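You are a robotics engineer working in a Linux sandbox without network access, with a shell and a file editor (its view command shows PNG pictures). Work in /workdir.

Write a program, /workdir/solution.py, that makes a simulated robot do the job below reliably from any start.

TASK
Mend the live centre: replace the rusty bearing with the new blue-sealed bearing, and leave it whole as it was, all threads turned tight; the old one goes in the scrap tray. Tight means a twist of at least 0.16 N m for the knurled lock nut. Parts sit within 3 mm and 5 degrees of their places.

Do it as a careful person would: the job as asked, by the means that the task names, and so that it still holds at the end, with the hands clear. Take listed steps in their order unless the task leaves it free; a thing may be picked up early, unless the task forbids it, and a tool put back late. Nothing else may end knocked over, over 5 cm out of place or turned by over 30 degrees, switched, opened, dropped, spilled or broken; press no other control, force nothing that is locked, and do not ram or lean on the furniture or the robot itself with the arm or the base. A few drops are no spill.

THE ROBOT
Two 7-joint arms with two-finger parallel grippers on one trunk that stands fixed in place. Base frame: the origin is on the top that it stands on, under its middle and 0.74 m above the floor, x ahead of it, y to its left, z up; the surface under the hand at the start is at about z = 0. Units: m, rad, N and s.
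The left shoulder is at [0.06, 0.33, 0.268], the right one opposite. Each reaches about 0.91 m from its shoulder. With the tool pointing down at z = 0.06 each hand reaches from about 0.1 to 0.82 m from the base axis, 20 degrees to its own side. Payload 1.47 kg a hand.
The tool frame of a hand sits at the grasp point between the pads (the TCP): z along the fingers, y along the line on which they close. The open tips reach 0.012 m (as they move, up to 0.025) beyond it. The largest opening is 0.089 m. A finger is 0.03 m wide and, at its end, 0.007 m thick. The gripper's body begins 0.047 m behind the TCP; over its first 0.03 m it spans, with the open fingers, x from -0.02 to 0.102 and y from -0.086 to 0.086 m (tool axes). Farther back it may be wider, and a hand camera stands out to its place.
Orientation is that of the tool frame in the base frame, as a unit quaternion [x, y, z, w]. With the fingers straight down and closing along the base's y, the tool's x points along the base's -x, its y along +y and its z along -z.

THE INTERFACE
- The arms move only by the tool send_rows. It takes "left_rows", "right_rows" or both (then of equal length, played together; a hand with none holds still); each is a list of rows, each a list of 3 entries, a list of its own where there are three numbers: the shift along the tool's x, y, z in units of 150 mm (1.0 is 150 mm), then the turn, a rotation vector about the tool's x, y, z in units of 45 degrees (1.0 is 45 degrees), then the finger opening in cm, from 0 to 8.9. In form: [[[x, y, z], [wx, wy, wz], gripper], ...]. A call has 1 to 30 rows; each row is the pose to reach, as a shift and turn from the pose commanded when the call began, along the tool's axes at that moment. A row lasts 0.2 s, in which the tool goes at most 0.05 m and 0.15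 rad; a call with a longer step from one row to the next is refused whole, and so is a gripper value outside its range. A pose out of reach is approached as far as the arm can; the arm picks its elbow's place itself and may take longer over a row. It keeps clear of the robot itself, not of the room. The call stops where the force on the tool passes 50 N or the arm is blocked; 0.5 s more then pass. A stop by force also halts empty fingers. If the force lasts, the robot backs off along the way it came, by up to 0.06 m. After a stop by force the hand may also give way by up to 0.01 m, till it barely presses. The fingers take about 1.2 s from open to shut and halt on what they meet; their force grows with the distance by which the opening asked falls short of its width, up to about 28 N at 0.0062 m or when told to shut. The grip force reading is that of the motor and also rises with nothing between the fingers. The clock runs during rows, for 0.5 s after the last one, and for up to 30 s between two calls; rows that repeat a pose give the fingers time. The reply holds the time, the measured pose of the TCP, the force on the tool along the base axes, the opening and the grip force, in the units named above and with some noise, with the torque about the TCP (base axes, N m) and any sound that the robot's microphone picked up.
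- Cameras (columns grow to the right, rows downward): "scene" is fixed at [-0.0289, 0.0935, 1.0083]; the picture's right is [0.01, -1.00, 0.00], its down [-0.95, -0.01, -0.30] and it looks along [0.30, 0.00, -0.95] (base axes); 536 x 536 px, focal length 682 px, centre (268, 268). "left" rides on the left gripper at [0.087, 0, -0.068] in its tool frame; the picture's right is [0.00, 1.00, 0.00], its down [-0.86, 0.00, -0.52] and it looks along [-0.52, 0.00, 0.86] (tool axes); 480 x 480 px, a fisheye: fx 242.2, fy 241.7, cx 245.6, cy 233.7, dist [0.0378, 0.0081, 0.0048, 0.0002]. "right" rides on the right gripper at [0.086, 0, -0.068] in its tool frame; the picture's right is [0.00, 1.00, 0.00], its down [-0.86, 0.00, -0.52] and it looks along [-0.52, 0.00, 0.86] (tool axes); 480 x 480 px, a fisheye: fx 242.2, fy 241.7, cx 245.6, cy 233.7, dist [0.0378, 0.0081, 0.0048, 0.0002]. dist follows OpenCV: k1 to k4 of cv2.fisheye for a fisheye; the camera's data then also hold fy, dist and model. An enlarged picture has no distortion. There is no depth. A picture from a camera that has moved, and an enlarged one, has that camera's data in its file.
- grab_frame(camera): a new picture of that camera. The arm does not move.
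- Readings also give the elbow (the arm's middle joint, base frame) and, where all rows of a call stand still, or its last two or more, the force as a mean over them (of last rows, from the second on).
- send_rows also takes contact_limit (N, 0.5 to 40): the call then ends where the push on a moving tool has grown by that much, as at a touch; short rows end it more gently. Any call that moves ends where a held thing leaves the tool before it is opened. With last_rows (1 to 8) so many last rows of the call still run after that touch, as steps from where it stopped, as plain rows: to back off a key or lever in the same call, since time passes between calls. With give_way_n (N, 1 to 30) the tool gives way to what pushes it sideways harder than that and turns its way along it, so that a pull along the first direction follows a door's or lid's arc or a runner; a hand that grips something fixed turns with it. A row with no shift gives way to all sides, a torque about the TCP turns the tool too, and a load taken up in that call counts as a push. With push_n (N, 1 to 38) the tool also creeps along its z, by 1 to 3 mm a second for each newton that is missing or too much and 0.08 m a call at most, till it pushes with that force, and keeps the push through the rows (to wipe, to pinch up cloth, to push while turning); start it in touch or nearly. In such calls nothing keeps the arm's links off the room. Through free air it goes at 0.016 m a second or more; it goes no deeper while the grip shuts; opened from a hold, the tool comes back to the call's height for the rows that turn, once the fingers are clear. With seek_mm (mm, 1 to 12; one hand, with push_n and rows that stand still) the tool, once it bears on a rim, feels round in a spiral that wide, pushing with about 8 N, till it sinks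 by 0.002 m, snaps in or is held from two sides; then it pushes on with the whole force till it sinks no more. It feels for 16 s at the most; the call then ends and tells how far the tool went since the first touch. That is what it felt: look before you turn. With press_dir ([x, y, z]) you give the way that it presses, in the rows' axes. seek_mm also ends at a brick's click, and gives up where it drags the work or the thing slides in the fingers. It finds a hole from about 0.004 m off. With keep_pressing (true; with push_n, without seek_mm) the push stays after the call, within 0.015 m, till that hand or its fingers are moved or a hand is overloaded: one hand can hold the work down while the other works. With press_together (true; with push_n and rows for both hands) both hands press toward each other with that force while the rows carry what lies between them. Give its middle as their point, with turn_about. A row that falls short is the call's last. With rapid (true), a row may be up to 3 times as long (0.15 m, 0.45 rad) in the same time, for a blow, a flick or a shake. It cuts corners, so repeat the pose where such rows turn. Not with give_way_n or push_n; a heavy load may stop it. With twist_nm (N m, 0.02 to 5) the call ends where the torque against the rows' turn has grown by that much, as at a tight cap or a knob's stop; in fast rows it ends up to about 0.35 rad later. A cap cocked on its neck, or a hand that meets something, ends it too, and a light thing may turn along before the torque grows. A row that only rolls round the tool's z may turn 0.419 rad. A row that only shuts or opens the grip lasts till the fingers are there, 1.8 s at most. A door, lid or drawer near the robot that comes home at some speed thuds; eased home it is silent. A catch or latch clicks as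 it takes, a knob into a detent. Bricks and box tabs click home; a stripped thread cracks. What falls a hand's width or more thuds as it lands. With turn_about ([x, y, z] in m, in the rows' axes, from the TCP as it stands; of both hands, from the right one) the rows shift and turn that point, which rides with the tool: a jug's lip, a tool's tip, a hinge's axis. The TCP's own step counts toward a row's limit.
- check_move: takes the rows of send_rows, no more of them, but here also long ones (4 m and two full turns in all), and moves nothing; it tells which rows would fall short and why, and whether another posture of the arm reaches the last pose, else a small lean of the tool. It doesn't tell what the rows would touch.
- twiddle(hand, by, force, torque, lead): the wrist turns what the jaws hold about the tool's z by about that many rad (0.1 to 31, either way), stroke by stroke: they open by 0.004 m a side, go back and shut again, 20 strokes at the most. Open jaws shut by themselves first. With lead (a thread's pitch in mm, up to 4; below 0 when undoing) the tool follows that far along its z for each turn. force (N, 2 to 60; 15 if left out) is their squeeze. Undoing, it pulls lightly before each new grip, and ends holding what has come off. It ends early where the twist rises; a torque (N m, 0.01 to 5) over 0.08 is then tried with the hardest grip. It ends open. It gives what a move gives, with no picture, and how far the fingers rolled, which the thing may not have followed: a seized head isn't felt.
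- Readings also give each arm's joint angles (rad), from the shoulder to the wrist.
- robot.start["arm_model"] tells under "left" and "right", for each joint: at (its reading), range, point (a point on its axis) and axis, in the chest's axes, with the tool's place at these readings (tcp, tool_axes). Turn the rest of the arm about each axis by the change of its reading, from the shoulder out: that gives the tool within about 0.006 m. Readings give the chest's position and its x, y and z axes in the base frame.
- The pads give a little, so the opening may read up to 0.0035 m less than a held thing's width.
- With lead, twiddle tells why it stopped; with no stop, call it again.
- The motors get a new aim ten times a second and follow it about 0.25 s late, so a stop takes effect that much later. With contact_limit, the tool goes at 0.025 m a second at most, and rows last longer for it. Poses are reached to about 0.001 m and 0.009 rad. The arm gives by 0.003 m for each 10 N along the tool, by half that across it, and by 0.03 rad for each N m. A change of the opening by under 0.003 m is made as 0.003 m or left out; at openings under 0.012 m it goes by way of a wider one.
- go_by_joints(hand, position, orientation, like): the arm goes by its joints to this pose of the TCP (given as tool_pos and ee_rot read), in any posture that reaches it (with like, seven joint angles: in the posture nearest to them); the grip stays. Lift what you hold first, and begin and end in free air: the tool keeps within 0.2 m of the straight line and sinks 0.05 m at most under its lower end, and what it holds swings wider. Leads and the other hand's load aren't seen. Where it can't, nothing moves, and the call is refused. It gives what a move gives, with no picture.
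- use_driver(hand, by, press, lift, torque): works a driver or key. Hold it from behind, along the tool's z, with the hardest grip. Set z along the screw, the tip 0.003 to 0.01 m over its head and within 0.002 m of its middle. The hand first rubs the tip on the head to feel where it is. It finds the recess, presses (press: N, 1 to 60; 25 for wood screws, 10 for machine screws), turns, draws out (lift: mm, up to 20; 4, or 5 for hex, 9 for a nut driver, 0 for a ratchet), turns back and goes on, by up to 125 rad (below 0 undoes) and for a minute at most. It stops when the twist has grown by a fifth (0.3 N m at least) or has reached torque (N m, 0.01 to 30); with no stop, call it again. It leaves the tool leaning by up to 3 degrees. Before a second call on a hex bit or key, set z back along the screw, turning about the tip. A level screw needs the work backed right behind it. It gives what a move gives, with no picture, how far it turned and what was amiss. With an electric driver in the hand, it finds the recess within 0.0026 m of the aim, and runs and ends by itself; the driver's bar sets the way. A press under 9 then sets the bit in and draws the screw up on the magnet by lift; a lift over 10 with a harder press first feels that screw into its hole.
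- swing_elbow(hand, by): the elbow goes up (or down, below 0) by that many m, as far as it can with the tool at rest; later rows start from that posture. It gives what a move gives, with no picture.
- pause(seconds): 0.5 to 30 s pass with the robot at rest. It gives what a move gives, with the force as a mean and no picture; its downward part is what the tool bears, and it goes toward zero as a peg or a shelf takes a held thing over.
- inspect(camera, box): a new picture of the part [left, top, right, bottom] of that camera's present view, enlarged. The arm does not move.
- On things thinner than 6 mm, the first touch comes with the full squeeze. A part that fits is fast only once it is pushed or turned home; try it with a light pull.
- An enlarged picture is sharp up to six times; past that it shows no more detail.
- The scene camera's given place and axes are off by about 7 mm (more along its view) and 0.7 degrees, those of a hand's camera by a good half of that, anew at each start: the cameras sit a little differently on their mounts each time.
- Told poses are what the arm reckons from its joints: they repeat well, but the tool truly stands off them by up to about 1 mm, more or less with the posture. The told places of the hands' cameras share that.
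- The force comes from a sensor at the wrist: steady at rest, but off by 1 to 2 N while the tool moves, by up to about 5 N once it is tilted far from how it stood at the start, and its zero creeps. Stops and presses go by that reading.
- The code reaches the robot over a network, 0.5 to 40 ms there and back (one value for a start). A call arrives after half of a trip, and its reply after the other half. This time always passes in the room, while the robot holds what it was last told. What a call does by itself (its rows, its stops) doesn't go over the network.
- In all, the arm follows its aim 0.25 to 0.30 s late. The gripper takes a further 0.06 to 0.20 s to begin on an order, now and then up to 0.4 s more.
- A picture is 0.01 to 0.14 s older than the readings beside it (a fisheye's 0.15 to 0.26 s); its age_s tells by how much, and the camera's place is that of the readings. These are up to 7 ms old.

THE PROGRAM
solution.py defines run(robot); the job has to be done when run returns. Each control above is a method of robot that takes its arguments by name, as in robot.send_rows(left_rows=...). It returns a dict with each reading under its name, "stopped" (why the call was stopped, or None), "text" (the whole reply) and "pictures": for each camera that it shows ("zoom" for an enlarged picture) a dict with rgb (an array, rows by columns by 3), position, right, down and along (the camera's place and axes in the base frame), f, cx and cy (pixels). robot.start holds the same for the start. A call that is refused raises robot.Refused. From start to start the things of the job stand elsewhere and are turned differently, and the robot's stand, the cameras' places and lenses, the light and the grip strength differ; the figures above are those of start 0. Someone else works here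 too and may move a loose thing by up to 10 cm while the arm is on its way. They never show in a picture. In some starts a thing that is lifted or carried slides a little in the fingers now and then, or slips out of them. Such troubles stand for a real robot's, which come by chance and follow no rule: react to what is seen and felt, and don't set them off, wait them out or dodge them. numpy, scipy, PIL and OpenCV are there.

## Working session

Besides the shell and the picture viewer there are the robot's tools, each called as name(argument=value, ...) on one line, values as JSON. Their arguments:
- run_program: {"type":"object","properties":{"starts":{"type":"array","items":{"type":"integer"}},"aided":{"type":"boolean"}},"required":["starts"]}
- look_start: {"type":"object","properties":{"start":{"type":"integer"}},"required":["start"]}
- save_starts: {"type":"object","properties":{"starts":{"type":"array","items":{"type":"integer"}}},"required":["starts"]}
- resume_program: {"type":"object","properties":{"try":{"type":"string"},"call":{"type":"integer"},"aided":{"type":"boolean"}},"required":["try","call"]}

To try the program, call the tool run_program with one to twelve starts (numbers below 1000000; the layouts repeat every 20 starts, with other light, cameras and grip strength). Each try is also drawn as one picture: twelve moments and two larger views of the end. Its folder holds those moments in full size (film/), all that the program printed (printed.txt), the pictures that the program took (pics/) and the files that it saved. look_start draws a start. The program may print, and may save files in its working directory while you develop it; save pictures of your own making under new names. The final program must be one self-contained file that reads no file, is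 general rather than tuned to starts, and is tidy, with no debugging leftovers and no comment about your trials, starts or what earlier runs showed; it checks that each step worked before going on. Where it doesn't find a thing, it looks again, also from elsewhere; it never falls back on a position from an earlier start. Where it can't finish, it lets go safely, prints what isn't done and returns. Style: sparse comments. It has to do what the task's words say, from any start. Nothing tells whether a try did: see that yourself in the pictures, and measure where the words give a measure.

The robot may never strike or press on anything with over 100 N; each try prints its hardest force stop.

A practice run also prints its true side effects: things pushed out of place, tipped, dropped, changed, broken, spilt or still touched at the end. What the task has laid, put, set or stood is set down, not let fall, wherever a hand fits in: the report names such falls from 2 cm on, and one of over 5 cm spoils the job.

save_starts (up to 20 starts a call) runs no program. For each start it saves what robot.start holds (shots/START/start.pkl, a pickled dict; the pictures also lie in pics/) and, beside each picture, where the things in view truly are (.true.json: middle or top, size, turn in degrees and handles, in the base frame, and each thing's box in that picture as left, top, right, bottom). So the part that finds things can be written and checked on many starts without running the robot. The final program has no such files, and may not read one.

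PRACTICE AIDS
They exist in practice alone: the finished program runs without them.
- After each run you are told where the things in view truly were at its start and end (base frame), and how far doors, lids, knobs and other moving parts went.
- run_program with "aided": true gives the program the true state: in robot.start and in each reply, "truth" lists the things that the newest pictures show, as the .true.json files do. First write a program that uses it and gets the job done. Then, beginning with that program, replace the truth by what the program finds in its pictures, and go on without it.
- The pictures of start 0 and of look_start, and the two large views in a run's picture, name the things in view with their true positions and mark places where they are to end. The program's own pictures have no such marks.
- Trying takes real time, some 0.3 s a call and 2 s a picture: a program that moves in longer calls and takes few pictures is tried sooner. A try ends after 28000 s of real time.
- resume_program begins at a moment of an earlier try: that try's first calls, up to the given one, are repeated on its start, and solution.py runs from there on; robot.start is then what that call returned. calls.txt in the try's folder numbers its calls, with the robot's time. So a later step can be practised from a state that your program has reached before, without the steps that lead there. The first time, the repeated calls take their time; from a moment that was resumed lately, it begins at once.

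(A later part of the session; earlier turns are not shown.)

```bash
cd /workdir; cat dev/p2.py
```

```text
# ---------------------------------------------------------------- the things of the job

SPINDLE_TOP = 0.0885
PITCH = 0.00175
YAWS = rz(np.arange(16) * np.pi / 8)


def distance(points, solid):
    """Distance to a box or cylinder given as (middle, axes, half sizes, radius about its z)."""
    middle, frame, half, radius = solid
    out = abs((points - middle) @ frame) - half
    across = np.linalg.norm(np.maximum(out[..., :2], 0), axis=-1) + np.minimum(out[..., :2].max(-1), 0) - radius
    outside = np.hypot(np.maximum(across, 0), np.maximum(out[..., 2], 0))
    return outside + np.minimum(np.maximum(across, out[..., 2]), 0)


def rod(start, end, radius):
    start, end = np.array(start, float), np.array(end, float)
    frame = Rotation.align_vectors([unit(end - start)], [UP])[0].as_matrix()
    return (start + end) / 2, frame, np.array([0, 0, np.linalg.norm(end - start) / 2]), radius


@dataclass(eq=False)
class Box:
    """A slab, or a tray if its floor lies below its height."""
    name: str
    half: np.ndarray
    height: float
    floor: float
    colour: str
    probes: list
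    ground: str = 'bench'
    base: np.ndarray = None
    frame: np.ndarray = None
    squat = toppled = False

    @property
    def size(self):
        return np.linalg.norm(self.half)

    def solid(self):
        return self.base + self.height / 2 * UP, self.frame, np.array([*self.half, self.height / 2]), 0.0

    def gap(self, points):
        hollow = self.base, self.frame, np.array([*self.half - 0.004, 1]) * (self.floor < self.height), 0.0
        return np.maximum(distance(points, self.solid()), -distance(points, hollow))

    def covers(self, points):
        return (abs((points - self.base) @ self.frame)[..., :2] < self.half).all(-1)

    def attitudes(self, fallen):
        return np.zeros((18, 3)), rz(np.arange(18) * np.pi / 18)

    def facing(self, bases, frames, eye):
        return bases, frames

    def outskirts(self, bases, frames, view):
        rim = ring(1, count=20)
        rim = rim / abs(rim).max(1, keepdims=True) * [*self.half + 0.016, 0]
        points = bases[:, None] + rim @ frames.transpose(0, 2, 1)
        return points + self.height * UP * (dot(points - bases[:, None], view.eye - points) < 0)[..., None]

    def edges(self, view, base, frame):
        side = np.repeat(frame @ rz(np.arange(4) * np.pi / 2), 16, 0)
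        half = np.repeat([self.half, self.half[::-1]] * 2, 16, 0)
        outward, along = side[:, :, 0], side[:, :, 1]
        points = base + half[:, :1] * outward + half[:, 1:] * np.tile(np.linspace(-0.88, 0.88, 16), 4)[:, None] * along
        points += self.height * UP * (dot(view.eye - points, outward) < 0)[:, None]
        return [(view, points, outward, along, self.colour, np.ones(len(points), bool))]


@dataclass(eq=False)
class Part:
    """A round part. Its circles are (radius, height, colour, colour inside or outside, near or far arc or all)."""
    name: str
    radius: float
    height: float
    seat: float
    hold: float
    circles: list
    probes: list
    ground: str = 'bench blue red'
    sided: bool = False
    toppled: list = None
    base: np.ndarray = None
    frame: np.ndarray = None

    @property
    def size(self):
        return np.hypot(self.radius, self.height / 2)

    @property
    def squat(self):
        return self.height < 2 * self.radius

    @property
    def shoulder(self):
        """The height at which fingertips astride the spindle come to rest on the part."""
        return min(self.height, 0.0767)

    def rest(self, tilt):
        """The height of the middle over the ground. A tall part tapers, so it can lie with its tip down."""
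        ends = np.maximum(np.cos(tilt), -np.cos(tilt) * (1 if self.squat else 0.2))
        return self.radius * abs(np.sin(tilt)) + self.height / 2 * ends

    def solid(self):
        middle = self.base + self.height / 2 * self.frame[:, 2]
        return middle, self.frame, np.array([0, 0, self.height / 2]), self.radius

    def gap(self, points):
        return distance(points, self.solid())

    def attitudes(self, fallen):
        """Ways to stand, lean or lie over a spot: the places of the base and the axes."""
        tilts, count = ((0.35, 0.7, 1.15, np.pi / 2), 16) if self.squat else ((1.15, np.pi / 2, 2.09), 32)
        yaws = rz(np.arange(count) * 2 * np.pi / count)
        frames = np.concatenate([yaws[:1], *[yaws @ ry(tilt) for tilt in tilts if fallen]])
        return self.rest(np.arccos(frames[:, 2, 2:])) * UP - self.height / 2 * frames[:, :, 2], frames

    def facing(self, bases, frames, eye):
        """The same poses with the part's x turned to the eye, and its top too if both ends look alike."""
        axes = frames[:, :, 2]
        flip = (dot(eye - bases, axes) < self.height / 2)[:, None] & self.squat
        bases, axes = bases + self.height * flip * axes, np.where(flip, -axes, axes)
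        sides = unit(np.cross(axes, eye - bases))
        return bases, np.stack([np.cross(sides, axes), sides, axes], -1)

    def outskirts(self, bases, frames, view):
        sight = view.eye - bases - self.height / 2 * frames[:, :, 2]
        margin = 0.0015 + 3 * np.linalg.norm(sight, axis=1)[:, None, None] / view.picture['f']
        rim = ring(1, count=16)
        ends = -np.sign(np.outer(dot(sight, frames[:, :, 2]), rim[:, 0]))[..., None]
        outline = (self.radius + margin) * rim + (self.height / 2 + ends * (self.height / 2 + margin)) * UP
        return bases[:, None] + outline @ frames.transpose(0, 2, 1)

    def edges(self, view, base, frame):
        radial = ring(1, count=48) @ frame.T
        found = []
        for radius, height, colour, side, arc in self.circles:
            points = base + radius * radial + height * frame[:, 2]
            seen = arc * dot(radial, unit(view.eye - points)) > (0.08 if arc else -1)
            found.append((view, points, side * radial, np.cross(frame[:, 2], radial), colour, seen))
        return found


def bearing(name, radius, height, seat, hold, colour, inner, outer):
    circles = [(outer, height - 0.0003, colour, 1, 0), (inner, height - 0.0003, colour, -1, 0)]
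    probes = [(colour, ring((inner + outer) / 2, height)), ('not-' + colour, ring(inner - 0.003, height, 6)),
              ('not-' + colour, ring(radius, height))]
    return Part(name, radius, height, seat, hold, circles, probes)


def sleeve(name, radius, height, seat, hold, colour, bore, shine='', shade='', more=()):
    circles = [(radius, height - 0.0005, colour, 1, -1), (radius, 0.0005, colour, 1, 1),
               (bore, height - 0.0005, colour, -1, 1), (bore, 0.0005, colour, -1, -1), *more]
    wall = max((radius + bore) / 2, radius - 0.003)
    probes = [(f'{colour} {shine}', ring(wall, height - 0.001)), (f'{colour} {shade}', ring(wall, 0.002, 8, 2.0))]
    return Part(name, radius, height, seat, hold, circles, probes)


def make_things():
    slab = lattice([-0.053, -0.035, -0.012, 0.012, 0.035, 0.053], [-0.035, -0.018, 0.0, 0.018, 0.035], [0.014])
    slab = slab.reshape(-1, 3)
    slab = slab[(np.hypot(slab[:, 0], slab[:, 1]) > 0.033) & (abs(slab[:, 0] * slab[:, 1]) < 0.0015)]
    plate = Box('plate', np.array([0.06, 0.0415]), 0.014, 0.014, 'blue', [('blue', slab)])
    tub = lattice([-0.058, -0.03, 0, 0.03, 0.058], [-0.043, -0.022, 0, 0.022, 0.043], [0.027]).reshape(-1, 3)
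    tray = Box('scrap tray', np.array([0.065, 0.05]), 0.028, 0.004, 'red', [('red', tub)])
    cone = Part('cone head', 0.026, 0.089, 0.032, 0.05,
                [(0.026, 0.054, 'grey', 1, 1), (0.026, 0.036, 'dark', -1, 1), (0.026, 0.031, 'dark', 1, 1),
                 (0.006, 0.089, 'grey', 1, -1)],
                [('steel glare', ring(0.004, 0.086, 8)), ('line', ring(0.026, 0.0335, 10, 0.9)),
                 ('steel bench', np.vstack([ring(0.012, 0.078, 6), ring(0.021, 0.062, 6)]))])
    # Tip down, the taper mirrors the bench and the barrel shines instead.
    cone.toppled = [('steel glare', np.vstack([ring(0.026, z, 3, 0.9) for z in (0.003, 0.02, 0.042, 0.051)])),
                    cone.probes[1], (cone.ground, lattice([0], [-0.03, 0.03], [0.005, 0.025, 0.05]).reshape(-1, 3))]
    nut = sleeve('lock nut', 0.0148, 0.013, 0.077, 0.0275, 'black', 0.006,
                 more=[(0.0146, 0.013, 'grey', 1, 1), (0.0065, 0.013, 'grey', -1, -1)])
    nut.probes = [('black steel', ring(0.0115, 0.013)),
                  ('black', np.vstack([ring(0.0145, 0.005, 6, 0.9), ring(-0.003, 0.013, 3, 1.0)]))]
    cone.sided = nut.sided = True
    red = bearing('red bearing', 0.0175, 0.011, 0.066, 0.0259, 'red', 0.01, 0.0153)
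    spacer = sleeve('spacer', 0.015, 0.018, 0.048, 0.029, 'brass', 0.0103, shine='glare', shade='dark')
    rusty = sleeve('rusty bearing', 0.021, 0.012, 0.036, 0.0253, 'rust', 0.01, shade='dark')
    blue = bearing('blue bearing', 0.021, 0.012, 0.036, 0.0253, 'blue', 0.0125, 0.0183)
    spindle = Part('spindle', 0.016, SPINDLE_TOP, 0.0, 0.0, [], [])
    return plate, tray, spindle, cone, nut, red, spacer, rusty, blue


def vote(views, votes, thing, bases, frames):
    batches = np.array_split(np.arange(len(bases)), len(bases) // 20000 + 1)
    scores = [np.concatenate([scan(view, thing, bases[k], frames[k]) for k in batches]) for view in views]
    return np.sort(scores, 0)[-votes:].mean(0)


def polish(views, votes, part, base, frame):
    """Lets a part that may be propped up on something drift in place and tilt to where it scores best."""
    noise = np.random.default_rng(0).normal(size=(2, 1500, 3)) * (np.arange(1500) > 0)[:, None]
    for spread in (0.008, 0.006, 0.004, 0.002, 0.001):
        frames = turn(spread / part.size * noise[0]) @ frame
        bases = base + part.height / 2 * (frame[:, 2] - frames[:, :, 2]) + spread * noise[1]
        score = vote(views, votes, part, bases, frames)
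        base, frame = bases[np.argmax(score)], frames[np.argmax(score)]
    (base,), (frame,) = part.facing(base[None], frame[None], base + 9 * UP)
    return score.max(), base, frame


def search(views, thing, others, middle, reach, step, votes=1, fallen=False):
    """Scans round a place for a thing. Returns up to four finds (score, base, axes), by the best views' votes."""
    step *= 3 if isinstance(thing, Box) else 1
    across = np.arange(-reach, reach, step)
    spots = lattice(middle[0] + across, middle[1] + across, [0.0])[:, :, 0]
    tinted = [view.shows(thing.probes[0][0], spots + thing.height / 2 * UP) > 0.5 for view in views]
    spots = spots[maximum_filter(np.any(tinted, 0), int(1.4 * thing.size / step))]
    for other in others:
        if isinstance(other, Box) and isinstance(thing, Part):
            spots[other.covers(spots), 2] = other.floor

    def room(height):
        return np.min([np.ones(len(spots)), *[other.gap(spots + height * UP) for other in others]], 0)[:, None]

    shifts, frames = thing.attitudes(fallen)
    leaning = abs(frames[:, 2, 2] - 0.5) < 0.49
    spot, attitude = np.nonzero((room(0.01) > 0.003) & ~(leaning & (room(thing.size + 0.001) > thing.size)))
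    bases, frames = spots[spot] + shifts[attitude], frames[attitude]
    score = vote(views, votes, thing, bases, frames) - 0.04 * leaning[attitude]
    finds = []
    while len(finds) < 4 and score.max(initial=0) > 0.2:
        best = np.argmax(score)
        near = np.linalg.norm(spots[spot] - spots[spot[best]], axis=1) < 0.03
        alike = near & (attitude == attitude[best]) & (score > score[best] - 0.03)
        finds.append((score[best], bases[alike].mean(0), frames[best]))
        score[near] = 0
    return finds


def locate(views, thing, others, middle, frame):
    """The score, base and axes of a thing that close views show near a supposed pose."""
    finds = [(0.0, middle - thing.height / 2 * frame[:, 2], frame)]
    if len(views) > 1:
        finds = search(views, thing, others, middle, max(thing.size, 0.02), 0.0015, 4, True)[:1] + finds
        if thing.squat and finds[0][0] < 0.7:
            best = max([polish(views, 4, thing, *find[1:]) for find in finds], key=lambda find: find[0])
            if best[0] > max(finds[0][0] + 0.2, 0.62):
                return best
    return finds[0]
```

```bash
cd /workdir; cat dev/p3.py
```

```text
# ---------------------------------------------------------------- the arms

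UPPER, FORE, WRIST = np.array([[0.0525, 0, 0.293], [-0.0775, 0, 0.3425], [-0.076, 0, 0.2468]])
TIP = 0.025
WIDEST = 0.089


class Trouble(Exception):
    """The job cannot go on."""


class Mishap(Exception):
    """A step went wrong and may be tried again."""


class Bump(Exception):
    """The hand was stopped on a way that seemed free."""


class Link:
    """Passes calls on to the robot, keeps its newest readings and ends a job that runs on and on."""

    def __init__(self, robot):
        self.robot, self.readings, self.calls_left = robot, dict(robot.start), 1500

    def __call__(self, control, **arguments):
        self.calls_left -= 1
        if self.calls_left == 0:
            raise Trouble('too many attempts')
        reply = getattr(self.robot, control)(**arguments)
        self.readings.update(reply)
        return reply


class Arm:
    def __init__(self, link, name):
        self.link, self.name = link, name
        self.sign = -1 if name == 'left' else 1
        model = link.readings['arm_model'][name]
        self.shoulder = np.add(link.readings['chest position'], model['point'][0])
        self.limits = np.array(model['range']).T
        self.pos, self.rot = self.pose()
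        self.opening = min(float(self.read('grip_width')), WIDEST)
        self.mount = np.zeros(6)
        self.held = self.grip = None

    def read(self, name):
        return np.array(self.link.readings[f'{self.name}_{name}'])

    def pose(self):
        return self.read('tool_pos'), Rotation.from_quat(self.read('ee_rot')).as_matrix()

    def posture(self, pos, rot):
        """The joint angles that reach the poses with the elbow upright, or NaN."""
        upper, fore = np.linalg.norm(UPPER), np.linalg.norm(FORE)
        crank, kink = np.arctan2(UPPER[0], UPPER[2]), np.arctan2(FORE[0], FORE[2])
        along = rot[..., 2]
        ahead = unit(np.cross(np.cross(UP, pos - self.shoulder), along))
        for _ in range(8):
            wrist = pos - WRIST[2] * along - WRIST[0] * ahead - self.shoulder
            cosine = (dot(wrist, wrist) - upper ** 2 - fore ** 2) / (2 * upper * fore)
            bend = np.arccos(np.clip(cosine, -1, 1))
            heading = np.arctan2(wrist[..., 1], wrist[..., 0])
            lean = np.arccos(unit(wrist)[..., 2]) - crank - np.arctan2(fore * np.sin(bend), upper + fore * cosine)
            forearm = rz(heading) @ ry(lean + bend + crank - kink)
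            side = unit(np.cross(forearm[..., 2], along))
            before, ahead = ahead, np.cross(side, along)
        x, y, z = np.moveaxis((along[..., None, :] @ forearm)[..., 0, :], -1, 0)
        roll = np.arctan2(-dot(side, rot[..., 0]), -dot(ahead, rot[..., 0]))
        joints = np.stack([self.sign * heading, lean, 0 * lean, bend + crank - kink, self.sign * np.arctan2(y, x),
                           np.arccos(np.clip(z, -1, 1)), self.sign * roll], -1)
        return np.where(((cosine < 0.97) & (dot(before, ahead) > 0.999))[..., None], joints, np.nan)

    def effort(self, joints):
        slack = np.minimum(joints - self.limits[0], self.limits[1] - joints)
        cost = (np.maximum(1.5 - 10 * slack, 0) ** 2).sum(-1) + 200 * (slack.min(-1) < 0.02)
        return np.nan_to_num(cost, nan=np.inf)

    def chain(self, joints):
        """The places of elbow, wrist and tool, and the tool's axes."""
        q = np.moveaxis(np.nan_to_num(joints), -1, 0)
        upper = rz(self.sign * q[0]) @ ry(q[1]) @ rz(self.sign * q[2])
        fore = upper @ ry(q[3])
        last = fore @ rz(self.sign * q[4]) @ ry(q[5])
        elbow = self.shoulder + upper @ UPPER
        wrist = elbow + fore @ FORE
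        return elbow, wrist, wrist + last @ WRIST, last @ rz(self.sign * q[6] + np.pi)

    def spheres(self, joints, opening):
        """Middles and radii of balls that cover the hand's load, the fingertips, the rest of the hand and the arm."""
        elbow, wrist, pos, rot = self.chain(joints)
        half = opening / 2
        load = (*self.grip[0] + 0.7 * self.held.radius * self.grip[1], self.held.radius) if self.held else (0, 0, 0, 0)
        hand = [load, *[(x, s * (half + 0.004), 0.017, 0.007) for x in (-0.009, 0.009) for s in (-1, 1)],
                *[(0, s * y, z, r) for s in (-1, 1) for y, z, r in
                  ((half + 0.008, -0.008, 0.016), (half + 0.02, -0.045, 0.022), (0.035, -0.08, 0.034))],
                (0.055, 0, -0.09, 0.022), (0.1, 0, -0.083, 0.028), (-0.04, 0, -0.092, 0.024),
                (0, 0, -0.14, 0.042), (0, 0, -0.2, 0.045), (0, 0, -0.26, 0.045)]
        hand = np.array(hand)
        middles = pos[..., None, :] + hand[:, :3] @ np.swapaxes(rot, -1, -2)
        links = np.stack([wrist + share * (elbow - wrist) for share in (0, 0.33, 0.67, 1)], -2)
        return np.concatenate([middles, links], -2), np.concatenate([hand[:, 3], [0.06, 0.06, 0.07, 0.08]])

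    def gap(self, points):
        elbow, wrist, pos, _ = self.chain(self.read('joint angles'))
        joints = [0.7 * self.shoulder + 0.3 * elbow, elbow, wrist, pos]
        return np.min([distance(points, rod(*ends, 0.0)) for ends in zip(joints, joints[1:])], 0) - 0.125

    def rows(self, poses):
        return [[(self.rot.T @ (pos - self.pos) / 0.15).tolist(),
                 (Rotation.from_matrix(self.rot.T @ rot).as_rotvec() / (np.pi / 4)).tolist(), float(100 * opening)]
                for pos, rot, opening in poses]

    def is_at(self, pos, rot):
        at, axes = self.pose()
        return np.linalg.norm(at - pos) < 0.005 and Rotation.from_matrix(rot.T @ axes).magnitude() < 0.04

    def excess(self, part, axis):
        """How much wider the fingers stand than a part is whose axis lies so in the hand."""
        return self.read('grip_width') - (part.height if abs(axis[1]) > 0.7 else 2 * part.radius)

    def check_hold(self):
        if self.held and not self.opening and self.excess(self.held, self.grip[1]) < -0.005:
            part, self.held = self.held, None
            part.base = self.pos
            raise Mishap(f'the {part.name} has slipped out')

    def follow(self, poses, **options):
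        """Plays poses (place, axes, opening) and keeps track of the commanded one. Returns whether all were reached."""
        reply = self.link('send_rows', **{f'{self.name}_rows': self.rows(poses)}, **options)
        pos, rot, self.opening = poses[-1]
        arrived = not reply['stopped'] and self.is_at(pos, rot)
        at, axes = self.pose()
        if arrived and 'push_n' not in options:
            self.pos, self.rot = pos, rot
        elif 'measured' in (reply['stopped'] or '') or np.linalg.norm((at - pos)[:2]) > 0.0015:
            self.pos, self.rot = at, axes
        else:
            self.pos = pos + UP * (at - pos)
            self.rot = rz(Rotation.from_matrix(axes @ rot.T).as_rotvec()[2]) @ rot
        self.check_hold()
        return arrived

    def line(self, pos, rot=None, step=0.03, **options):
        rot = self.rot if rot is None else rot
        way = Rotation.from_matrix(rot @ self.rot.T).as_rotvec()
        count = int(max(np.linalg.norm(pos - self.pos) / step, np.linalg.norm(way) / 0.14)) + 1
        poses = [(self.pos + share * (pos - self.pos), turn(share * way) @ self.rot, self.opening)
                 for share in np.arange(1, count + 1) / count]
        return all(self.follow(poses[k:k + 30], **options) for k in range(0, count, 30))

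    def still(self, count=2, opening=None, **options):
        return self.follow([(self.pos, self.rot, self.opening if opening is None else opening)] * count, **options)

    def can_play(self, poses):
        reply = self.link('check_move', **{f'{self.name}_rows': self.rows(poses)})
        return 'every row is in reach' in reply['text']

    def glide(self, pos, rot):
        """Goes by rows along the way that the joints would take."""
        places, rots = self.chain(np.linspace(self.read('joint angles'), self.posture(pos, rot), 7)[1:-1])[2:]
        stops = [*zip(places, rots), (pos, rot)]
        return self.can_play([(*stop, self.opening) for stop in stops]) and all(self.line(*stop) for stop in stops)

    def swing(self, pos, rot):
        try:
            reply = self.link('go_by_joints', hand=self.name, position=pos.tolist(),
                              orientation=Rotation.from_matrix(rot).as_quat().tolist(),
                              like=self.posture(pos, rot).tolist())
        except self.link.robot.Refused:
            return self.glide(pos, rot)
        arrived = not reply['stopped'] and self.is_at(pos, rot)
        self.pos, self.rot = (pos, rot) if arrived else self.pose()
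        self.check_hold()
        if 'force' in (reply['stopped'] or ''):
            raise Bump
        return arrived

    def look(self):
        time.sleep(0.25)
        return View(self.link('grab_frame', camera=self.name)['pictures'][self.name], self.pose(), self.mount)

    def zoom(self, view, middle, radius):
        """An enlarged picture of a ball that lies in the present view."""
        half = np.clip(view.picture['f'] * radius / np.linalg.norm(middle - view.eye), 30, 170)
        size = view.picture['rgb'].shape[0]
        column, row = np.clip(view.project(middle), half, size - half - 1)
        box = [int(edge) for edge in (column - half, row - half, column + half, row + half)]
        picture = self.link('inspect', camera=self.name, box=box)['pictures']['zoom']
        return View(picture, view.tool, self.mount, view.bench)


# ---------------------------------------------------------------- the room

class Room:
    """The space over the bench. A cell is free if the bench was seen through it, or if nothing could hold it up."""
    CELL, TALLEST = 0.01, 0.28

    def __init__(self, middle, arms):
        across = np.arange(-0.6, 0.6, self.CELL)
        self.cells = lattice(middle[0] + across, middle[1] + across, np.arange(0.005, self.TALLEST + 0.02, self.CELL))
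        self.free = self.cells[..., 2] > self.TALLEST
        for foot in (np.zeros(3), *[arm.shoulder for arm in arms]):
            self.free |= np.linalg.norm((self.cells - foot)[..., :2], axis=-1) < 0.16
        self.field = None
        self.floor = lattice(middle[0] + 2 * across, middle[1] + 2 * across, [0.0])[:, :, 0]
        self.bench = np.zeros(self.floor.shape[:2], np.uint8)
        self.walls = []
        self.visited = np.array([[arm.shoulder, *arm.chain(arm.read('joint angles'))[:3]] for arm in arms])
        self.solids = [rod([0, 0, 0], [0, 0, 0.04], 0.05), rod([0, 0, 0.04], [-0.2, 0, 0.8], 0.022),
                       (np.array([-0.022, 0, 0.09]), np.eye(3), np.array([0.098, 0.025, 0.015]), 0.0)]
        for arm in arms:
            self.solids += [rod(arm.shoulder * [1, 1, 0], arm.shoulder, 0.05),
                            rod(arm.shoulder - 0.07 * UP, arm.shoulder + 0.05 * UP, 0.07)]

    def add_view(self, view):
        self.bench |= view.shows('bench', self.floor) > 0.5
        if view.picture.get('model') == 'fisheye':
            hidden = self.cells[~self.free]
            self.free[~self.free] = (view.shows('open', hidden) > 0.5) & ~view.behind_hand(hidden)
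            self.field = None

    def account_for(self, solid):
        self.free |= distance(self.cells[:, :, :1], solid) < 0.02
        self.field = None

    def raise_walls(self, plate):
        """Where the bench is last seen on either side, a wall may stand; so may one well behind the plate."""
        seen = self.floor[cv2.morphologyEx(self.bench, cv2.MORPH_OPEN, np.ones((3, 3), np.uint8)) > 0]
        side, back = plate.frame[:, 0], plate.frame[:, 1] * np.sign(plate.frame[:, 1] @ (plate.base + [0.2, 0, 0]))
        walls = [(way, (seen @ way).max(initial=-9) - 0.05) for way in (side, -side)]
        walls.append((back, plate.base @ back + 0.45))
        self.walls = [(way, max(offset, (self.visited @ way).max() + 0.1)) for way, offset in walls]

    def gap(self, points):
        if self.field is None:
            free = self.free | (distance_transform_edt(np.logical_or.accumulate(self.free, axis=2)) > 6)
            self.field = self.CELL * (distance_transform_edt(free) - distance_transform_edt(~free) - 0.5)
        index = (points - self.cells[0, 0, 0]) / self.CELL
        gap = map_coordinates(self.field, np.moveaxis(index, -1, 0), order=1, mode='nearest')
        gap = gap + np.maximum(points[..., 2] - self.cells[0, 0, -1, 2], 0)
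        return np.min([gap - 0.012, *[distance(points, solid) for solid in self.solids],
                       *[offset - points @ way for way, offset in self.walls]], 0)


class Pilot:
    """Moves an arm clear of the room, of the other arm and of the things on the bench."""

    def __init__(self, arm, other, room, things):
        self.arm, self.other, self.room, self.things = arm, other, room, things
        self.bumps = 0

    def strain(self, joints, opening, spare=()):
        """A cost that is 0 with room to spare and 1 where a centimetre of margin is missing."""
        middles, radii = self.arm.spheres(joints, opening)
        things = [thing for thing in self.things if thing.base is not None and thing not in (self.arm.held, *spare)]
        gap = np.min([obstacle.gap(middles) for obstacle in (self.room, self.other, *things)], 0)
        gap[..., 5:] = np.minimum(gap[..., 5:], middles[..., 5:, 2])
        return self.arm.effort(joints) + (np.maximum(1.2 + 100 * (radii - gap), 0) ** 2).sum(-1)

    def cost(self, places, rots, opening, spare=()):
        return self.strain(self.arm.posture(places, rots), opening, spare)

    def approach_cost(self, places, rots, lift, opening, spare=()):
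        costs = [self.cost(places - share * lift * rots[:, :, 2], rots, opening, spare) for share in (0, 0.3, 0.6, 1)]
        return costs[0] + np.max(costs[1:], 0)

    def turning_cost(self, places, rots, angle, opening, spare=()):
        joints = self.arm.posture(places, rz(np.linspace(0, angle, 7))[:, None] @ rots)
        return self.strain(joints, opening, spare).max(0) + 1000 * (np.ptp(joints[..., 6], axis=0) > np.pi)

    def travel(self, pos, rot):
        """Takes the lowest way that seems clear; after a bump, a high one."""
        arm, routes = self.arm, []
        if arm.is_at(pos, rot):
            return arm.line(pos, rot)
        for height in (0, 0.17, 0.2, 0.25, 0.33, 0.42):
            stops = [(np.append(at[:2], height), axes) for at, axes in ((arm.pos, arm.rot), (pos, rot))
                     if at[2] < height - 0.01] + [(pos, rot)]
            joints = [arm.read('joint angles'), *[arm.posture(*stop) for stop in stops]]
            path = np.concatenate([np.linspace(*leg, 30) for leg in zip(joints, joints[1:])])
            strain = self.strain(path, arm.opening)
            climb = max(height, arm.pos[2], pos[2]) * (1 + 7 * bool(arm.held) - 20 * self.bumps)
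            routes.append((strain.max() + strain.mean() + climb + 0.01 * len(stops), stops))
        routes.sort(key=lambda route: route[0])
        try:
            return any(all(arm.swing(*stop) for stop in stops)
                       for cost, stops in routes[:3] if cost < min(routes[0][0] + 3, 1e6))
        except Bump:
            self.bumps = 1
            return False

    def hover(self, places, rots, lift, opening, extra=0.0, spare=()):
        """Goes to where the hand can come straight forward to the best of the given poses. Returns its index."""
        arm = self.arm
        behind = places - lift * rots[:, :, 2]
        joints = np.nan_to_num(arm.posture(behind, rots))
        cost = self.approach_cost(places, rots, lift, opening, spare) + extra
        cost += 0.1 * abs(joints - arm.read('joint angles')).max(-1)
        for _ in range(8):
            best = np.argmin(cost)
            if cost[best] > 100:
                break
            if self.travel(behind[best], rots[best]) and arm.can_play([(places[best], rots[best], arm.opening)]):
                return best
            cost += 4 * np.exp(-abs(joints - joints[best]).max(-1) / 0.5)
            cost[best] = np.inf
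        raise Mishap('the hand cannot get there')
```

```bash
cd /workdir; head -c 29000 dev/p4.py
```

```text
# ---------------------------------------------------------------- the job

HOVER = 0.112
STROKE = 2.5
QUARTER = np.pi / 2
TIGHT = 0.16
PITCHES = [0, -0.2, 0.2, -0.4, 0.4, -0.55, 0.55, -0.7, 0.7, -0.85, 0.85]
SHIFTS = [0, -0.006, 0.006, -0.011, 0.011]
HEADINGS = np.arange(6) * np.pi / 3
FLAT = np.array([1.0, 1.0, 0.0])


def axis_in_hand(part, rots):
    """The part's axis in the tool's axes. Unless it is sided, the end nearer to the hand counts as its top."""
    axes = part.frame[:, 2] @ rots
    return axes * np.where(part.sided | (axes @ [0.3, 0, -1] > 0), 1, -1)[..., None]


def landing(part, axes):
    """The pitch at which the hand puts a part down, and the tilt at which that will rest: on foot, side or head."""
    skew, endwise = np.arctan2(axes[..., 0], -axes[..., 2]), abs(axes[..., 1]) > 0.7
    low, high, slack = (-0.45, 0.87, 0.72) if part.squat else (-0.7, 1.2, 0.2)
    lean = abs(skew - np.clip(skew, low, high))
    tilt = np.select([endwise, lean < slack, lean < QUARTER + 0.3], [QUARTER, 0, QUARTER], np.pi)
    return np.clip(skew - np.copysign(tilt, skew), low, high) * ~endwise, tilt


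def pick_poses(part, pitches=(0,), shifts=(0,)):
    """Tool poses that take a part with the ends of the pads, and how awkward each is."""
    middle, axis = part.solid()[0], part.frame[:, 2]
    tilt = np.arccos(np.clip(axis[2], -1, 1))
    headings, foot = np.arange(16) * np.pi / 8, middle + (part.hold - TIP - part.height / 2) * UP
    if np.sin(tilt) > 0.1:
        endwise = part.squat and abs(axis[2]) < 0.2
        headings = np.arctan2(axis[1], axis[0]) + QUARTER * np.arange(0, 4, 1 if endwise else 2)
        foot = middle - 0.65 * part.rest(tilt) * UP
    heading, shift, pitch = lattice(headings, shifts, pitches).reshape(-1, 3).T
    rots = rz(heading) @ DOWN @ ry(pitch)
    slope, axes = rots[:, 2, :1], axis_in_hand(part, rots)
    foot = foot + shift[:, None] * rz(heading)[:, :, 0] + UP * (0.015 * abs(slope) - 0.016 * slope ** 2)
    places = foot - TIP * rots[:, :, 2] + 0.016 * slope * rots[:, :, 0]
    skew = np.arccos(np.clip(-axes[:, 2], -1, 1))
    return places, rots, tilt + skew + landing(part, axes)[1] + abs(slope[:, 0]) / 2 + 40 * abs(shift)


def put_poses(grip, bases, frames):
    rots = frames @ DOWN @ ry(np.arctan2(grip[1][0], -grip[1][2]))
    return bases - rots @ grip[0], rots


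class Job:
    def __init__(self, robot):
        self.link = Link(robot)
        self.arms = [Arm(self.link, name) for name in ('left', 'right')]
        self.things = make_things()
        self.plate, self.tray, self.spindle, self.cone, self.nut, self.red, self.spacer, self.rusty, self.blue = self.things
        self.stack = [self.spindle, self.rusty, self.spacer, self.red, self.nut, self.cone]
        self.arm = self.room = self.pilot = None
        self.zooms, self.blocked, self.shunned = [], [], []
        self.centred = False

    def steps(self):
        yield 'find the live centre', self.survey
        for part in (self.cone, self.nut, self.red, self.spacer):
            yield f'take off the {part.name}', lambda part=part: self.persist(self.put_by, part)
        yield 'put the rusty bearing in the scrap tray', lambda: self.persist(self.scrap, self.rusty)
        for part in (self.blue, self.spacer, self.red, self.nut, self.cone):
            yield f'fit the {part.name}', lambda part=part: self.persist(self.fit_on, part)

    # Finding things

    def others(self, thing):
        return [other for other in (self.things if isinstance(thing, Part) else (self.plate, self.tray))
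                if other.base is not None and other is not thing]

    def spot(self, thing, views, middle, reach, step=0.0025, least=0.48):
        finds = [find for view in views for find in search([view], thing, self.others(thing), middle, reach, step)]
        score, base, frame = max(finds, key=lambda find: find[0], default=(0, None, None))
        if score > least:
            thing.base, thing.frame = base, frame
        return score > least

    def glance(self):
        scene = View(self.link('grab_frame', camera='scene')['pictures']['scene'])
        return [scene, *[arm.look() for arm in self.arms]]

    def survey(self):
        pictures = self.link.readings['pictures']
        views = [View(pictures['scene']), *[View(pictures[arm.name], arm.pose()) for arm in self.arms]]
        for roll in (0.9, 0.9, 0.9, None):
            if self.spot(self.plate, views, [0.25, 0], 0.8):
                break
            if roll is None:
                raise Trouble('the live centre is not to be seen')
            for arm in self.arms:
                arm.line(arm.pos + 0.03 * UP, rz(-roll * arm.sign * np.sign(arm.read('joint angles')[6])) @ arm.rot)
            views = self.glance()
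        self.room = Room(self.plate.base, self.arms)
        self.take_in(views)
        self.choose_arm()
        self.calibrate()

    def take_in(self, views):
        for view in views:
            self.room.add_view(view)
        self.set_axis(self.plate.base)
        for thing in (self.tray, self.blue):
            self.spot(thing, views, self.plate.base, 0.5)
        for thing in (self.plate, self.tray, self.blue):
            if thing.base is not None:
                self.room.account_for(thing.solid())
        self.room.raise_walls(self.plate)

    def choose_arm(self):
        """Takes the arm that reaches everything most easily and moves the other one out of its way."""
        places = [thing.base for thing in (self.plate, self.tray, self.blue) if thing.base is not None]

        def effort(arm):
            ranges = np.linalg.norm((places - arm.shoulder)[:, :2], axis=1)
            awkward = (ranges - 0.42) ** 2 + 5 * np.maximum(abs(ranges - 0.45) - 0.21, 0)
            return arm.effort(arm.posture(*pick_poses(self.rusty)[:2])).min() + awkward.sum()

        self.arm, idle = sorted(self.arms, key=effort)
        self.pilot = Pilot(self.arm, idle, self.room, self.things)
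        pilot = Pilot(idle, self.arm, self.room, self.things)
        spots = np.concatenate([ring(radius, 0.48, 15, 1.85) for radius in (0.27, 0.33, 0.4)])
        spots, rots = np.repeat(idle.shoulder * FLAT + spots, len(YAWS), 0), np.tile(YAWS @ DOWN, (len(spots), 1, 1))
        joints = idle.posture(spots, rots)
        middles, radii = idle.spheres(joints, idle.opening)
        gap = np.min([distance(middles, rod(self.arm.shoulder + 0.2 * UP, place + 0.45 * UP, 0.0)) for place in places], 0)
        nearness = (np.maximum(0.45 + radii - gap, 0) ** 2).sum(-1)
        pilot.hover(spots, rots, 0.0, idle.opening, 15 * nearness)

    def tour(self, middle, headings, radius, height):
        """Yields views of a place from those of the headings that the hand can get to."""
        places = middle * FLAT + rz(headings) @ [radius, 0, height]
        rots = rz(headings + np.pi) @ DOWN
        joints = self.arm.posture(places, rots)
        cost = self.pilot.strain(joints, self.arm.opening)
        order = [k for k in np.argsort(joints[:, 6]) if cost[k] < np.clip(np.sort(cost)[1] + 0.1, 2, 10)]
        gaps = abs(joints[order, 6] - self.arm.read('joint angles')[6])
        for k in order[::-1] if order and gaps[-1] < gaps[0] else order:
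            if self.pilot.travel(places[k], rots[k]):
                view = self.arm.look()
                self.room.add_view(view)
                yield view

    def calibrate(self):
        """Finds the spindle's axis, and with it how the hand's camera sits on its mount."""
        arm, plate = self.arm, self.plate
        views = []
        for view in self.tour(plate.base, np.linspace(-1.75, 1.75, 5), 0.15, 0.34):
            views.append(view)
            self.zooms.append(arm.zoom(view, plate.base + 0.04 * UP, 0.1))
        if not self.spot(plate, views, plate.base, 0.1):
            raise Trouble('the live centre is not to be seen from above')
        self.take_in(views)
        for view in self.tour(plate.base, np.arange(5) * np.pi * 0.4, 0.0, 0.17):
            self.zooms.append(arm.zoom(view, plate.base + 0.04 * UP, 0.095))
        if self.fit_mount(0.02, (0.012, 0.008, 0.005, 0.003, 0.0015, 0.0015)) < 0.4:
            raise Trouble('the live centre does not look as it should')
        for view in views:
            view.remount(arm.mount)
        self.take_in(views)

    def fit_mount(self, doubt, reaches):
        arm, plate = self.arm, self.plate

        def model(x):
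            base = np.array([x[6], x[7], 0.0])
            for zoom in self.zooms:
                zoom.remount(x[:6])
            return [edge for zoom in self.zooms for edge in plate.edges(zoom, base, rz(x[8]) @ plate.frame)
                    + self.cone.edges(zoom, base + self.cone.seat * UP, np.eye(3))]

        spread = np.array([0.004] * 3 + [0.008] * 3 + [doubt, doubt, 0.2])
        x, share = fit(model, [*arm.mount, *plate.base[:2], 0], spread, reaches)
        arm.mount, plate.frame = x[:6], rz(x[8]) @ plate.frame
        self.set_axis(np.array([x[6], x[7], 0.0]))
        return share

    def set_axis(self, base):
        self.plate.base = base
        for part in self.stack:
            part.base, part.frame = base + part.seat * UP, np.eye(3)

    def confirm(self, thing):
        """Looks whether a thing still stands upright in its place, and measures that in an enlarged picture."""
        view = self.arm.look()
        zoom = self.arm.zoom(view, thing.solid()[0], thing.size + 0.03)
        if not self.spot(thing, [view, zoom], thing.base, 0.025, 0.001, 0.7 if thing is self.tray else 0.4):
            return False
        x, share = fit(lambda x: thing.edges(zoom, thing.base + [x[0], x[1], 0], rz(x[2]) @ thing.frame), np.zeros(3),
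                       np.array([0.01, 0.01, 0.2 if thing is self.tray else 1e-4]), (0.006, 0.003, 0.0015, 0.001))
        thing.base, thing.frame = thing.base + [x[0], x[1], 0], rz(x[2]) @ thing.frame
        return share > 0.35

    def hunt(self, thing):
        """Looks all round for a thing that may have moved or fallen, and closely at whatever may be it."""
        last, thing.base = self.plate.base if thing.base is None else thing.base, None
        others, finds = self.others(thing), []
        middles = last, self.plate.base, *self.plate.base + ring(0.25, count=4)
        for middle, least in zip(middles, (0.4, 0.3, 0.3, 0.3, 0.25, 0.2)):
            pairs = [(view, self.arm.zoom(view, middle * FLAT, 0.16)) for view in self.tour(middle, HEADINGS, 0.1, 0.3)]
            for views, reach in zip(zip(*pairs), (0.55, 0.18)):
                finds += [(score, base + thing.height / 2 * frame[:, 2], frame)
                          for score, base, frame in search(views, thing, others, middle, reach, 0.004, 2, True)]
            finds.sort(key=lambda find: find[0])
            while finds and finds[-1][0] > least:
                _, centre, frame = finds.pop()
                if self.room.gap(centre[None] + 0.1 * UP) > 0 and self.examine(thing, centre, frame):
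                    return
                others.append(replace(self.spindle, base=centre * FLAT, radius=0.008))
                finds = [find for find in finds if np.linalg.norm(find[1] - centre) > 0.015]
        raise Trouble(f'the {thing.name} is not to be found')

    def examine(self, thing, middle, frame):
        """Looks at a place from close by, in case of doubt twice. Returns whether the thing is there, and notes how."""
        zooms = []
        for headings, radius, height in ((HEADINGS, 0.095, 0.22), (HEADINGS + 0.5, 0.175, 0.33)):
            zooms += [self.arm.zoom(view, middle, thing.size + 0.05)
                      for view in self.tour(middle, headings, radius - thing.size, height)]
            score, base, frame = locate(zooms, thing, self.others(thing), middle, frame)
            middle = base + thing.height / 2 * frame[:, 2]
            if len(zooms) > 3 and not 0.33 < score < 0.7:
                break
        if score > 0.47:
            thing.base, thing.frame = base, frame
        return score > 0.47

    # Handling parts

    def lower(self, pos, guarded=0.035, limit=5, step=0.003):
        """Goes forward to a place, the last part of the way by feel. Returns how far short of it the hand stopped."""
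        arm = self.arm
        way = arm.rot[:, 2]
        if (pos - arm.pos) @ way < guarded or arm.line(pos - guarded * way):
            arm.line(pos, step=step, contact_limit=limit)
        return (pos - arm.pose()[0]) @ way

    def rise(self, height):
        if height > self.arm.pos[2] + 0.002:
            self.arm.line(self.arm.pos - self.arm.rot[:, 2] * (height - self.arm.pos[2]), step=0.015)

    def take(self, part, pos):
        arm = self.arm
        self.blocked.append((pos, arm.rot))
        if self.lower(pos, 2 * part.size + 0.01) > 0.003:
            raise Mishap(f'the fingers met something on the way to the {part.name}')
        arm.still(opening=0.0)
        axis = axis_in_hand(part, arm.rot)
        if not -0.005 < arm.excess(part, axis) < 0.0013:
            raise Mishap(f'the fingers have not closed on the {part.name} as they should')
        self.blocked.pop()
        arm.held, self.centred = part, False
        arm.grip = (part.solid()[0] - arm.pos) @ arm.rot * [1, 0, 1] - part.height / 2 * axis, axis

    def centre(self, part):
        """Grips a standing part again after a quarter turn, which leaves it in the middle of the hand."""
        arm = self.arm
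        first = arm.pose()[0]
        arm.opening = 2 * part.radius + 0.012
        arm.follow([(arm.pos, arm.rot, arm.opening), *self.roll(QUARTER)])
        arm.still(opening=0.0)
        second, rot = arm.pose()
        arm.grip, self.centred = (np.array([(first - second) @ rot[:, 0], 0, arm.grip[0][2]]), -UP), True

    def release(self):
        arm, part = self.arm, self.arm.held
        pos, rot = arm.pose()
        part.base, part.frame = pos + rot @ arm.grip[0], np.eye(3)
        arm.held = None
        arm.still(opening=2 * part.radius + 0.014)
        self.rise(max(HOVER, part.base[2] + part.height) + part.hold)

    def pull_off(self, part):
        arm = self.arm
        arm.still(1, 2 * part.radius + 0.016)
        places, rots, _ = pick_poses(part)
        lift = max(HOVER - part.base[2], 0.02)
        best = self.pilot.hover(places, rots, max(lift, part.height - part.hold + 0.035), arm.opening, spare=self.stack)
        self.take(part, places[best])
        self.stack.remove(part)
        if not arm.line(places[best] + lift * UP, step=0.005):
            self.release()
            raise Mishap(f'the {part.name} does not come off')

    def hover_to_pick(self, part):
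        """Returns where the hand has to go forward to, and whether it has room for a quarter turn there."""
        places, rots, awkward = pick_poses(part, PITCHES, SHIFTS)
        turning = self.pilot.turning_cost(places, rots, QUARTER, 2 * part.radius + 0.012, [part]) + 100 * awkward
        sides = np.outer([-1, 1], part.radius + np.array([0.002, 0.006])).ravel()
        swept = places[:, None] + lattice([-0.012, 0.012], sides, [0.019]).reshape(-1, 3) @ rots.transpose(0, 2, 1)
        gap = np.min([other.gap(swept) for other in self.others(part)], (0, 2))
        slanted = rots[:, 2, 2] > -0.998
        extra = np.where(turning < 1, turning, 3 + 3 * awkward + 3 * slanted * (part.frame[2, 2] > 0.99))
        extra += np.maximum(4 - 700 * gap, 0) ** 2
        for place, rot in self.blocked:
            extra = extra + 15 * np.exp(-np.linalg.norm(places - place, axis=1) / 0.006 - abs(rots - rot).max((1, 2)) / 0.4)
        best = self.pilot.hover(places, rots, HOVER, self.arm.opening, extra, [part])
        return places[best], turning[best] < 1

    def pick_up(self, part):
        self.arm.still(1, 2 * part.radius + 0.018)
        if part.base is None:
            self.hunt(part)
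        elif part.frame[2, 2] > 0.99:
            self.hover_to_pick(part)
            if not self.confirm(part):
                self.hunt(part)
        place, roomy = self.hover_to_pick(part)
        self.take(part, place)
        if roomy:
            self.centre(part)
        else:
            self.shunned.append(place * FLAT)
        self.rise(self.arm.pos[2] + HOVER)

    def fetch(self, part):
        if self.arm.held:
            return
        if part not in self.stack:
            self.pick_up(part)
        elif part is self.nut:
            self.unscrew()
        else:
            self.pull_off(part)

    def set_down(self, pos):
        short = self.lower(pos + 0.005 * self.arm.rot[:, 2], 0.03, 4)
        if not 0.0005 < short < 0.018:
            raise Mishap(f'the {self.arm.held.name} was not felt to land')
        self.release()

    def free_spots(self, part):
        """The best places on the bench for putting a part by, and their costs."""
        spots = self.plate.base + np.concatenate([ring(radius, count=24) for radius in np.arange(0.1, 0.32, 0.03)])
        room = np.min([distance(spots, thing.solid()) - 0.03 * (thing is self.cone) for thing in self.others(part)], 0)
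        room = np.minimum(room, self.room.gap(spots + 0.01 * UP)) - part.radius - 0.03 * (part is self.cone)
        reach = np.linalg.norm((spots - self.arm.shoulder)[:, :2], axis=1)
        cost = (np.maximum(5 - 100 * room, 0) ** 2 + 10 * np.linalg.norm(spots - self.plate.base, axis=1)
                + 40 * np.maximum(abs(reach - 0.45) - 0.15, 0))
        for spot in self.shunned:
            cost += 20 * (np.linalg.norm(spots - spot, axis=1) < 0.05)
        keep = np.argsort(cost)[:40]
        return spots[keep], cost[keep]

    def park(self, part):
        """Puts a part on the bench, as upright as the grip allows. One that is set on its rim is left to settle."""
        arm = self.arm
        spots, extra = self.free_spots(part)
        spots, flat = np.repeat(spots, len(YAWS), 0), np.tile(YAWS @ DOWN, (len(spots), 1, 1))
        opening = 2 * part.radius + 0.024
        retaking = self.pilot.turning_cost(spots + part.hold * UP, flat, QUARTER, opening)
        retaking += self.pilot.approach_cost(spots + part.hold * UP, flat, HOVER, opening)
        extra = extra + np.minimum(2 * retaking.reshape(len(extra), -1).min(1), 30)
        base, axis = arm.grip
        pitch, tilt = landing(part, axis)
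        rots = flat @ ry(pitch)
        axes = rots @ axis
        places = spots + part.rest(np.arccos(np.clip(axes[0, 2], -1, 1))) * UP - rots @ (base + part.height / 2 * axis)
        places[:, 2] = np.maximum(places[:, 2], TIP * np.cos(pitch) + 0.015 * abs(np.sin(pitch)))
        best = self.pilot.hover(places, rots, HOVER, opening, np.repeat(extra, len(YAWS)))
        self.shunned.append(spots[best])
        self.set_down(places[best])
        part.frame = rz(np.arctan2(axes[best, 1], axes[best, 0])) @ ry(tilt)
        part.base = self.shunned.pop() + part.rest(tilt) * UP - part.height / 2 * part.frame[:, 2]

    def put_by(self, part):
        """Stands a part on the bench, by way of its side if it is held the wrong way round."""
        for _ in range(4):
            self.fetch(part)
            self.park(part)
            if part.frame[2, 2] > 0.99:
                return
        raise Mishap(f'the {part.name} could not be stood up')

    def hover_over_tray(self, part):
        arm, tray = self.arm, self.tray
        leans = np.repeat([0, -0.15, 0.15, -0.3, 0.3, -0.45, 0.45], len(YAWS))
        frames = turn(leans[:, None] * unit(np.cross(UP, tray.base - arm.shoulder))) @ np.tile(YAWS, (7, 1, 1))
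        floor = UP * (tray.floor + part.radius * np.sin(abs(leans)))[:, None]
        places, rots = put_poses(arm.grip, tray.base + floor, frames)
        extra = 4 * abs(leans) + 2 * (rots[:, :, 1] @ tray.frame[:, 1]) ** 2
        return places[self.pilot.hover(places, rots, HOVER, 2 * part.radius + 0.014, extra, [tray])]

    def is_scrapped(self, part):
        return (not self.arm.held and self.tray.base is not None and self.tray.covers(part.base)
                and part.solid()[0][2] < self.tray.floor + part.height)

    def scrap(self, part):
        tray = self.tray
        self.fetch(part)
        if self.arm.grip[1][2] > -0.9:
            self.put_by(part)
            self.pick_up(part)
        if tray.base is None:
            self.hunt(tray)
        self.hover_over_tray(part)
        if not self.confirm(tray):
            self.hunt(tray)
        self.set_down(self.hover_over_tray(part))
        part.base[2] = tray.floor
        if not self.confirm(tray):
            self.hunt(tray)
        if not self.is_scrapped(part):
            raise Mishap(f'the {part.name} is not in the tray')

    def fit_on(self, part):
        self.fetch(part)
        if not self.centred:
            self.put_by(part)
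            self.pick_up(part)
        self.centred = False
        if self.arm.grip[1][2] > -0.998:
            raise Mishap(f'the {part.name} could not be taken from straight above')
        if part is self.nut:
            self.screw_on()
        else:
            self.slide_on(part)
        self.release()
        if not self.feel_for(part) or abs(part.base[2] - part.seat) > 0.0025:
            raise Mishap(f'the {part.name} does not lie on its seat')

    def slide_on(self, part):
        """Lowers a part over the spindle. Where it catches on a shoulder, feels round for the way on."""
        arm = self.arm
        places, rots = put_poses(arm.grip, self.plate.base + (part.seat - 0.003) * UP, YAWS)
        best = self.pilot.hover(places, rots, HOVER - part.seat + 0.003, 2 * part.radius + 0.014, spare=self.stack)
        seat = places[best]
        for width in (3, 3, 5):
            if self.lower(seat, 1, 8, 0.002) > 0.005:
                arm.still(5, push_n=10, seek_mm=width)
            if arm.pos[2] < seat[2] + 0.009:
                return
            arm.line(seat * FLAT + (arm.pos[2] + 0.005) * UP, rots[best])
        raise Mishap(f'the {part.name} does not go down to its seat')

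    def feel_for(self, part):
        """Feels for a part with the fingertips astride the spindle. Returns whether it is there, and notes how high."""
        arm = self.arm
        below = self.plate.base + (part.seat + part.shoulder + TIP - 0.006) * UP
        lift = SPINDLE_TOP + 0.03 - part.seat
        self.rise(below[2] + lift)
        arm.still(1, 0.024)
        self.stack = [other for other in self.stack if other is not part]
        part.base, part.frame = self.plate.base + SPINDLE_TOP * UP, np.eye(3)
        self.pilot.hover(np.tile(below, (len(YAWS), 1)), YAWS @ DOWN, lift, arm.opening, spare=[*self.stack, part])
        short = self.lower(below, 1)
        self.rise(below[2] + lift)
        part.base[2] = part.seat + short - 0.006
        if short > 0.003:
            self.stack.append(part)
        return short > 0.003

    # The nut

    def roll(self, angle, step=0.418, lead=0.0):
        """Poses that turn the hand about the upright, anticlockwise from above, rising by the lead at each turn."""
        arm = self.arm
        angles = np.linspace(0, angle, int(abs(angle) / step) + 2)[1:]
        return [(arm.pos + lead * a / (2 * np.pi) * UP, rz(a) @ arm.rot, arm.opening) for a in angles]

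    def hover_for_nut(self, angle):
        """Goes over the spindle, turned so that the wrist is free for a stroke."""
        arm, nut = self.arm, self.nut
        rots = YAWS @ DOWN
        places = self.plate.base + nut.seat * UP - rots @ (arm.grip[0] if arm.held else nut.hold * UP)
        turning = self.pilot.turning_cost(places, rots, angle, 0.045, self.stack)
        self.pilot.hover(places, rots, HOVER - nut.seat, 0.045, turning, self.stack)

    def regrip(self, rot, height):
        """Opens the hand, turns it back and shuts it on the nut again. Returns the force and twist while it was open."""
        arm = self.arm
        arm.opening = 2 * self.nut.radius + 0.012
        back = self.roll(Rotation.from_matrix(rot @ arm.rot.T).as_rotvec()[2])
        pos = self.plate.base + (height + self.nut.hold) * UP
        arm.follow([(arm.pos, arm.rot, arm.opening), *back, (pos, rot, arm.opening)])
        zero = arm.read('wrist_force')[2], arm.read('ft_torque')[2]
        arm.still(1, 0.0)
        return zero

    def unscrew(self):
        arm, nut = self.arm, self.nut
        arm.still(1, 2 * nut.radius + 0.014)
        self.hover_for_nut(STROKE)
        start, weight = arm.rot, arm.read('wrist_force')[2]
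        self.take(nut, nut.base + nut.hold * UP)
        height, centres = nut.base[2], []
        for stroke in range(26):
            before = arm.pose()[0]
            poses = self.roll(STROKE, 0.418 if stroke else 0.12, PITCH)
            arm.follow([*poses, *[(poses[-1][0] + 0.003 * UP, *poses[-1][1:])] * 3])
            height = min(height + PITCH * STROKE / (2 * np.pi), SPINDLE_TOP)
            if weight - arm.read('wrist_force')[2] < 3 and arm.line(arm.pos + 0.012 * UP, step=0.002, contact_limit=6):
                self.stack.remove(nut)
                arm.grip = nut.hold * UP, -UP
                self.fit_mount(1e-6, (0.003, 0.0015, 0.0015))
                self.rise(HOVER + nut.hold)
                return
            # A nut that sits off the hand's axis leads the hand round the spindle's.
            after, rot = arm.pose()
            chord = start[:, 0] - rot[:, 0]
            offset = (after - before) @ chord / (chord @ chord)
            centres.append((before + after + offset * (start[:, 0] + rot[:, 0])) / 2)
            self.set_axis(np.mean(centres[len(centres) // 2:], 0) * FLAT)
            weight, _ = self.regrip(start, height)
        self.release()
        raise Mishap('the lock nut does not come off')

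    def screw_on(self):
        arm, nut = self.arm, self.nut
        self.hover_for_nut(-STROKE)
        start, height = arm.rot, SPINDLE_TOP
        if self.lower(arm.pos + (nut.seat + 0.003 - HOVER) * UP, 1, 4, 0.002) < 0.004:
            arm.grip = arm.grip[0] - nut.height * UP, UP
            raise Mishap('the lock nut slides over the thread, so it may be upside down')
        for stroke in range(26):
            free = arm.follow(self.roll(-STROKE, 0.418 if stroke else 0.1, PITCH), twist_nm=0.12)
            height = max(height - free * PITCH * STROKE / (2 * np.pi), nut.seat)
            _, zero = self.regrip(start, height)
            if not free:
                if self.tighten(zero):
                    return
                self.regrip(start, height)
        self.release()
        raise Mishap('the lock nut does not come tight')

    def tighten(self, zero):
        """Turns on in small steps and reads the twist at rest. Returns whether the nut has borne enough of it."""
        most = 0.0
        for _ in range(35):
            self.arm.follow(self.roll(-0.04) * 3)
            most = max(most, self.arm.read('ft_torque')[2] - zero)
            if most > 2 * TIGHT:
                break
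        print(f'The lock nut has taken {most:.2f} N m.')
        return most > 1.4 * TIGHT

    # Seeing it through

    def persist(self, step, part):
        for attempt in range(7):
            try:
                if attempt:
                    self.recover(part)
                return step(part)
            except Mishap as mishap:
                print(f'Trying again: {mishap}.')
        if not (part is self.rusty and self.is_scrapped(part)):
            raise Trouble(f'the {part.name} could not be handled')
        self.rise(HOVER + part.hold)

    def recover(self, part):
        """Backs off and, unless the hand still holds the part, finds out where it has got to."""
        arm, last = self.arm, part.base
        if arm.held:
            self.rise(HOVER + part.hold)
            return
        if not arm.opening:
            arm.still(1, 2 * part.radius + 0.016)
        if not self.feel_for(part):
            part.base = last
            self.hunt(part)

    def withdraw(self):
        """Puts down what the hand may still hold and takes the hand clear."""
        arm = self.arm
        with suppress(Mishap):
            if arm.held:
                self.rise(HOVER + arm.held.hold)
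                self.park(arm.held)
        with suppress(Mishap):
            if arm.held:
                arm.line(arm.pos * FLAT, step=0.003, contact_limit=4)
                self.release()
        self.rise(0.22)


def run(robot):
    job = Job(robot)
    steps = list(job.steps())
    try:
        while steps:
            steps[0][1]()
            steps.pop(0)
        print('The live centre is mended.')
    except (Trouble, Mishap, robot.Refused) as trouble:
        print(f'Giving up: {trouble}. Not done: {"; ".join(name for name, _ in steps)}.')
    if job.arm:
        job.withdraw()
```

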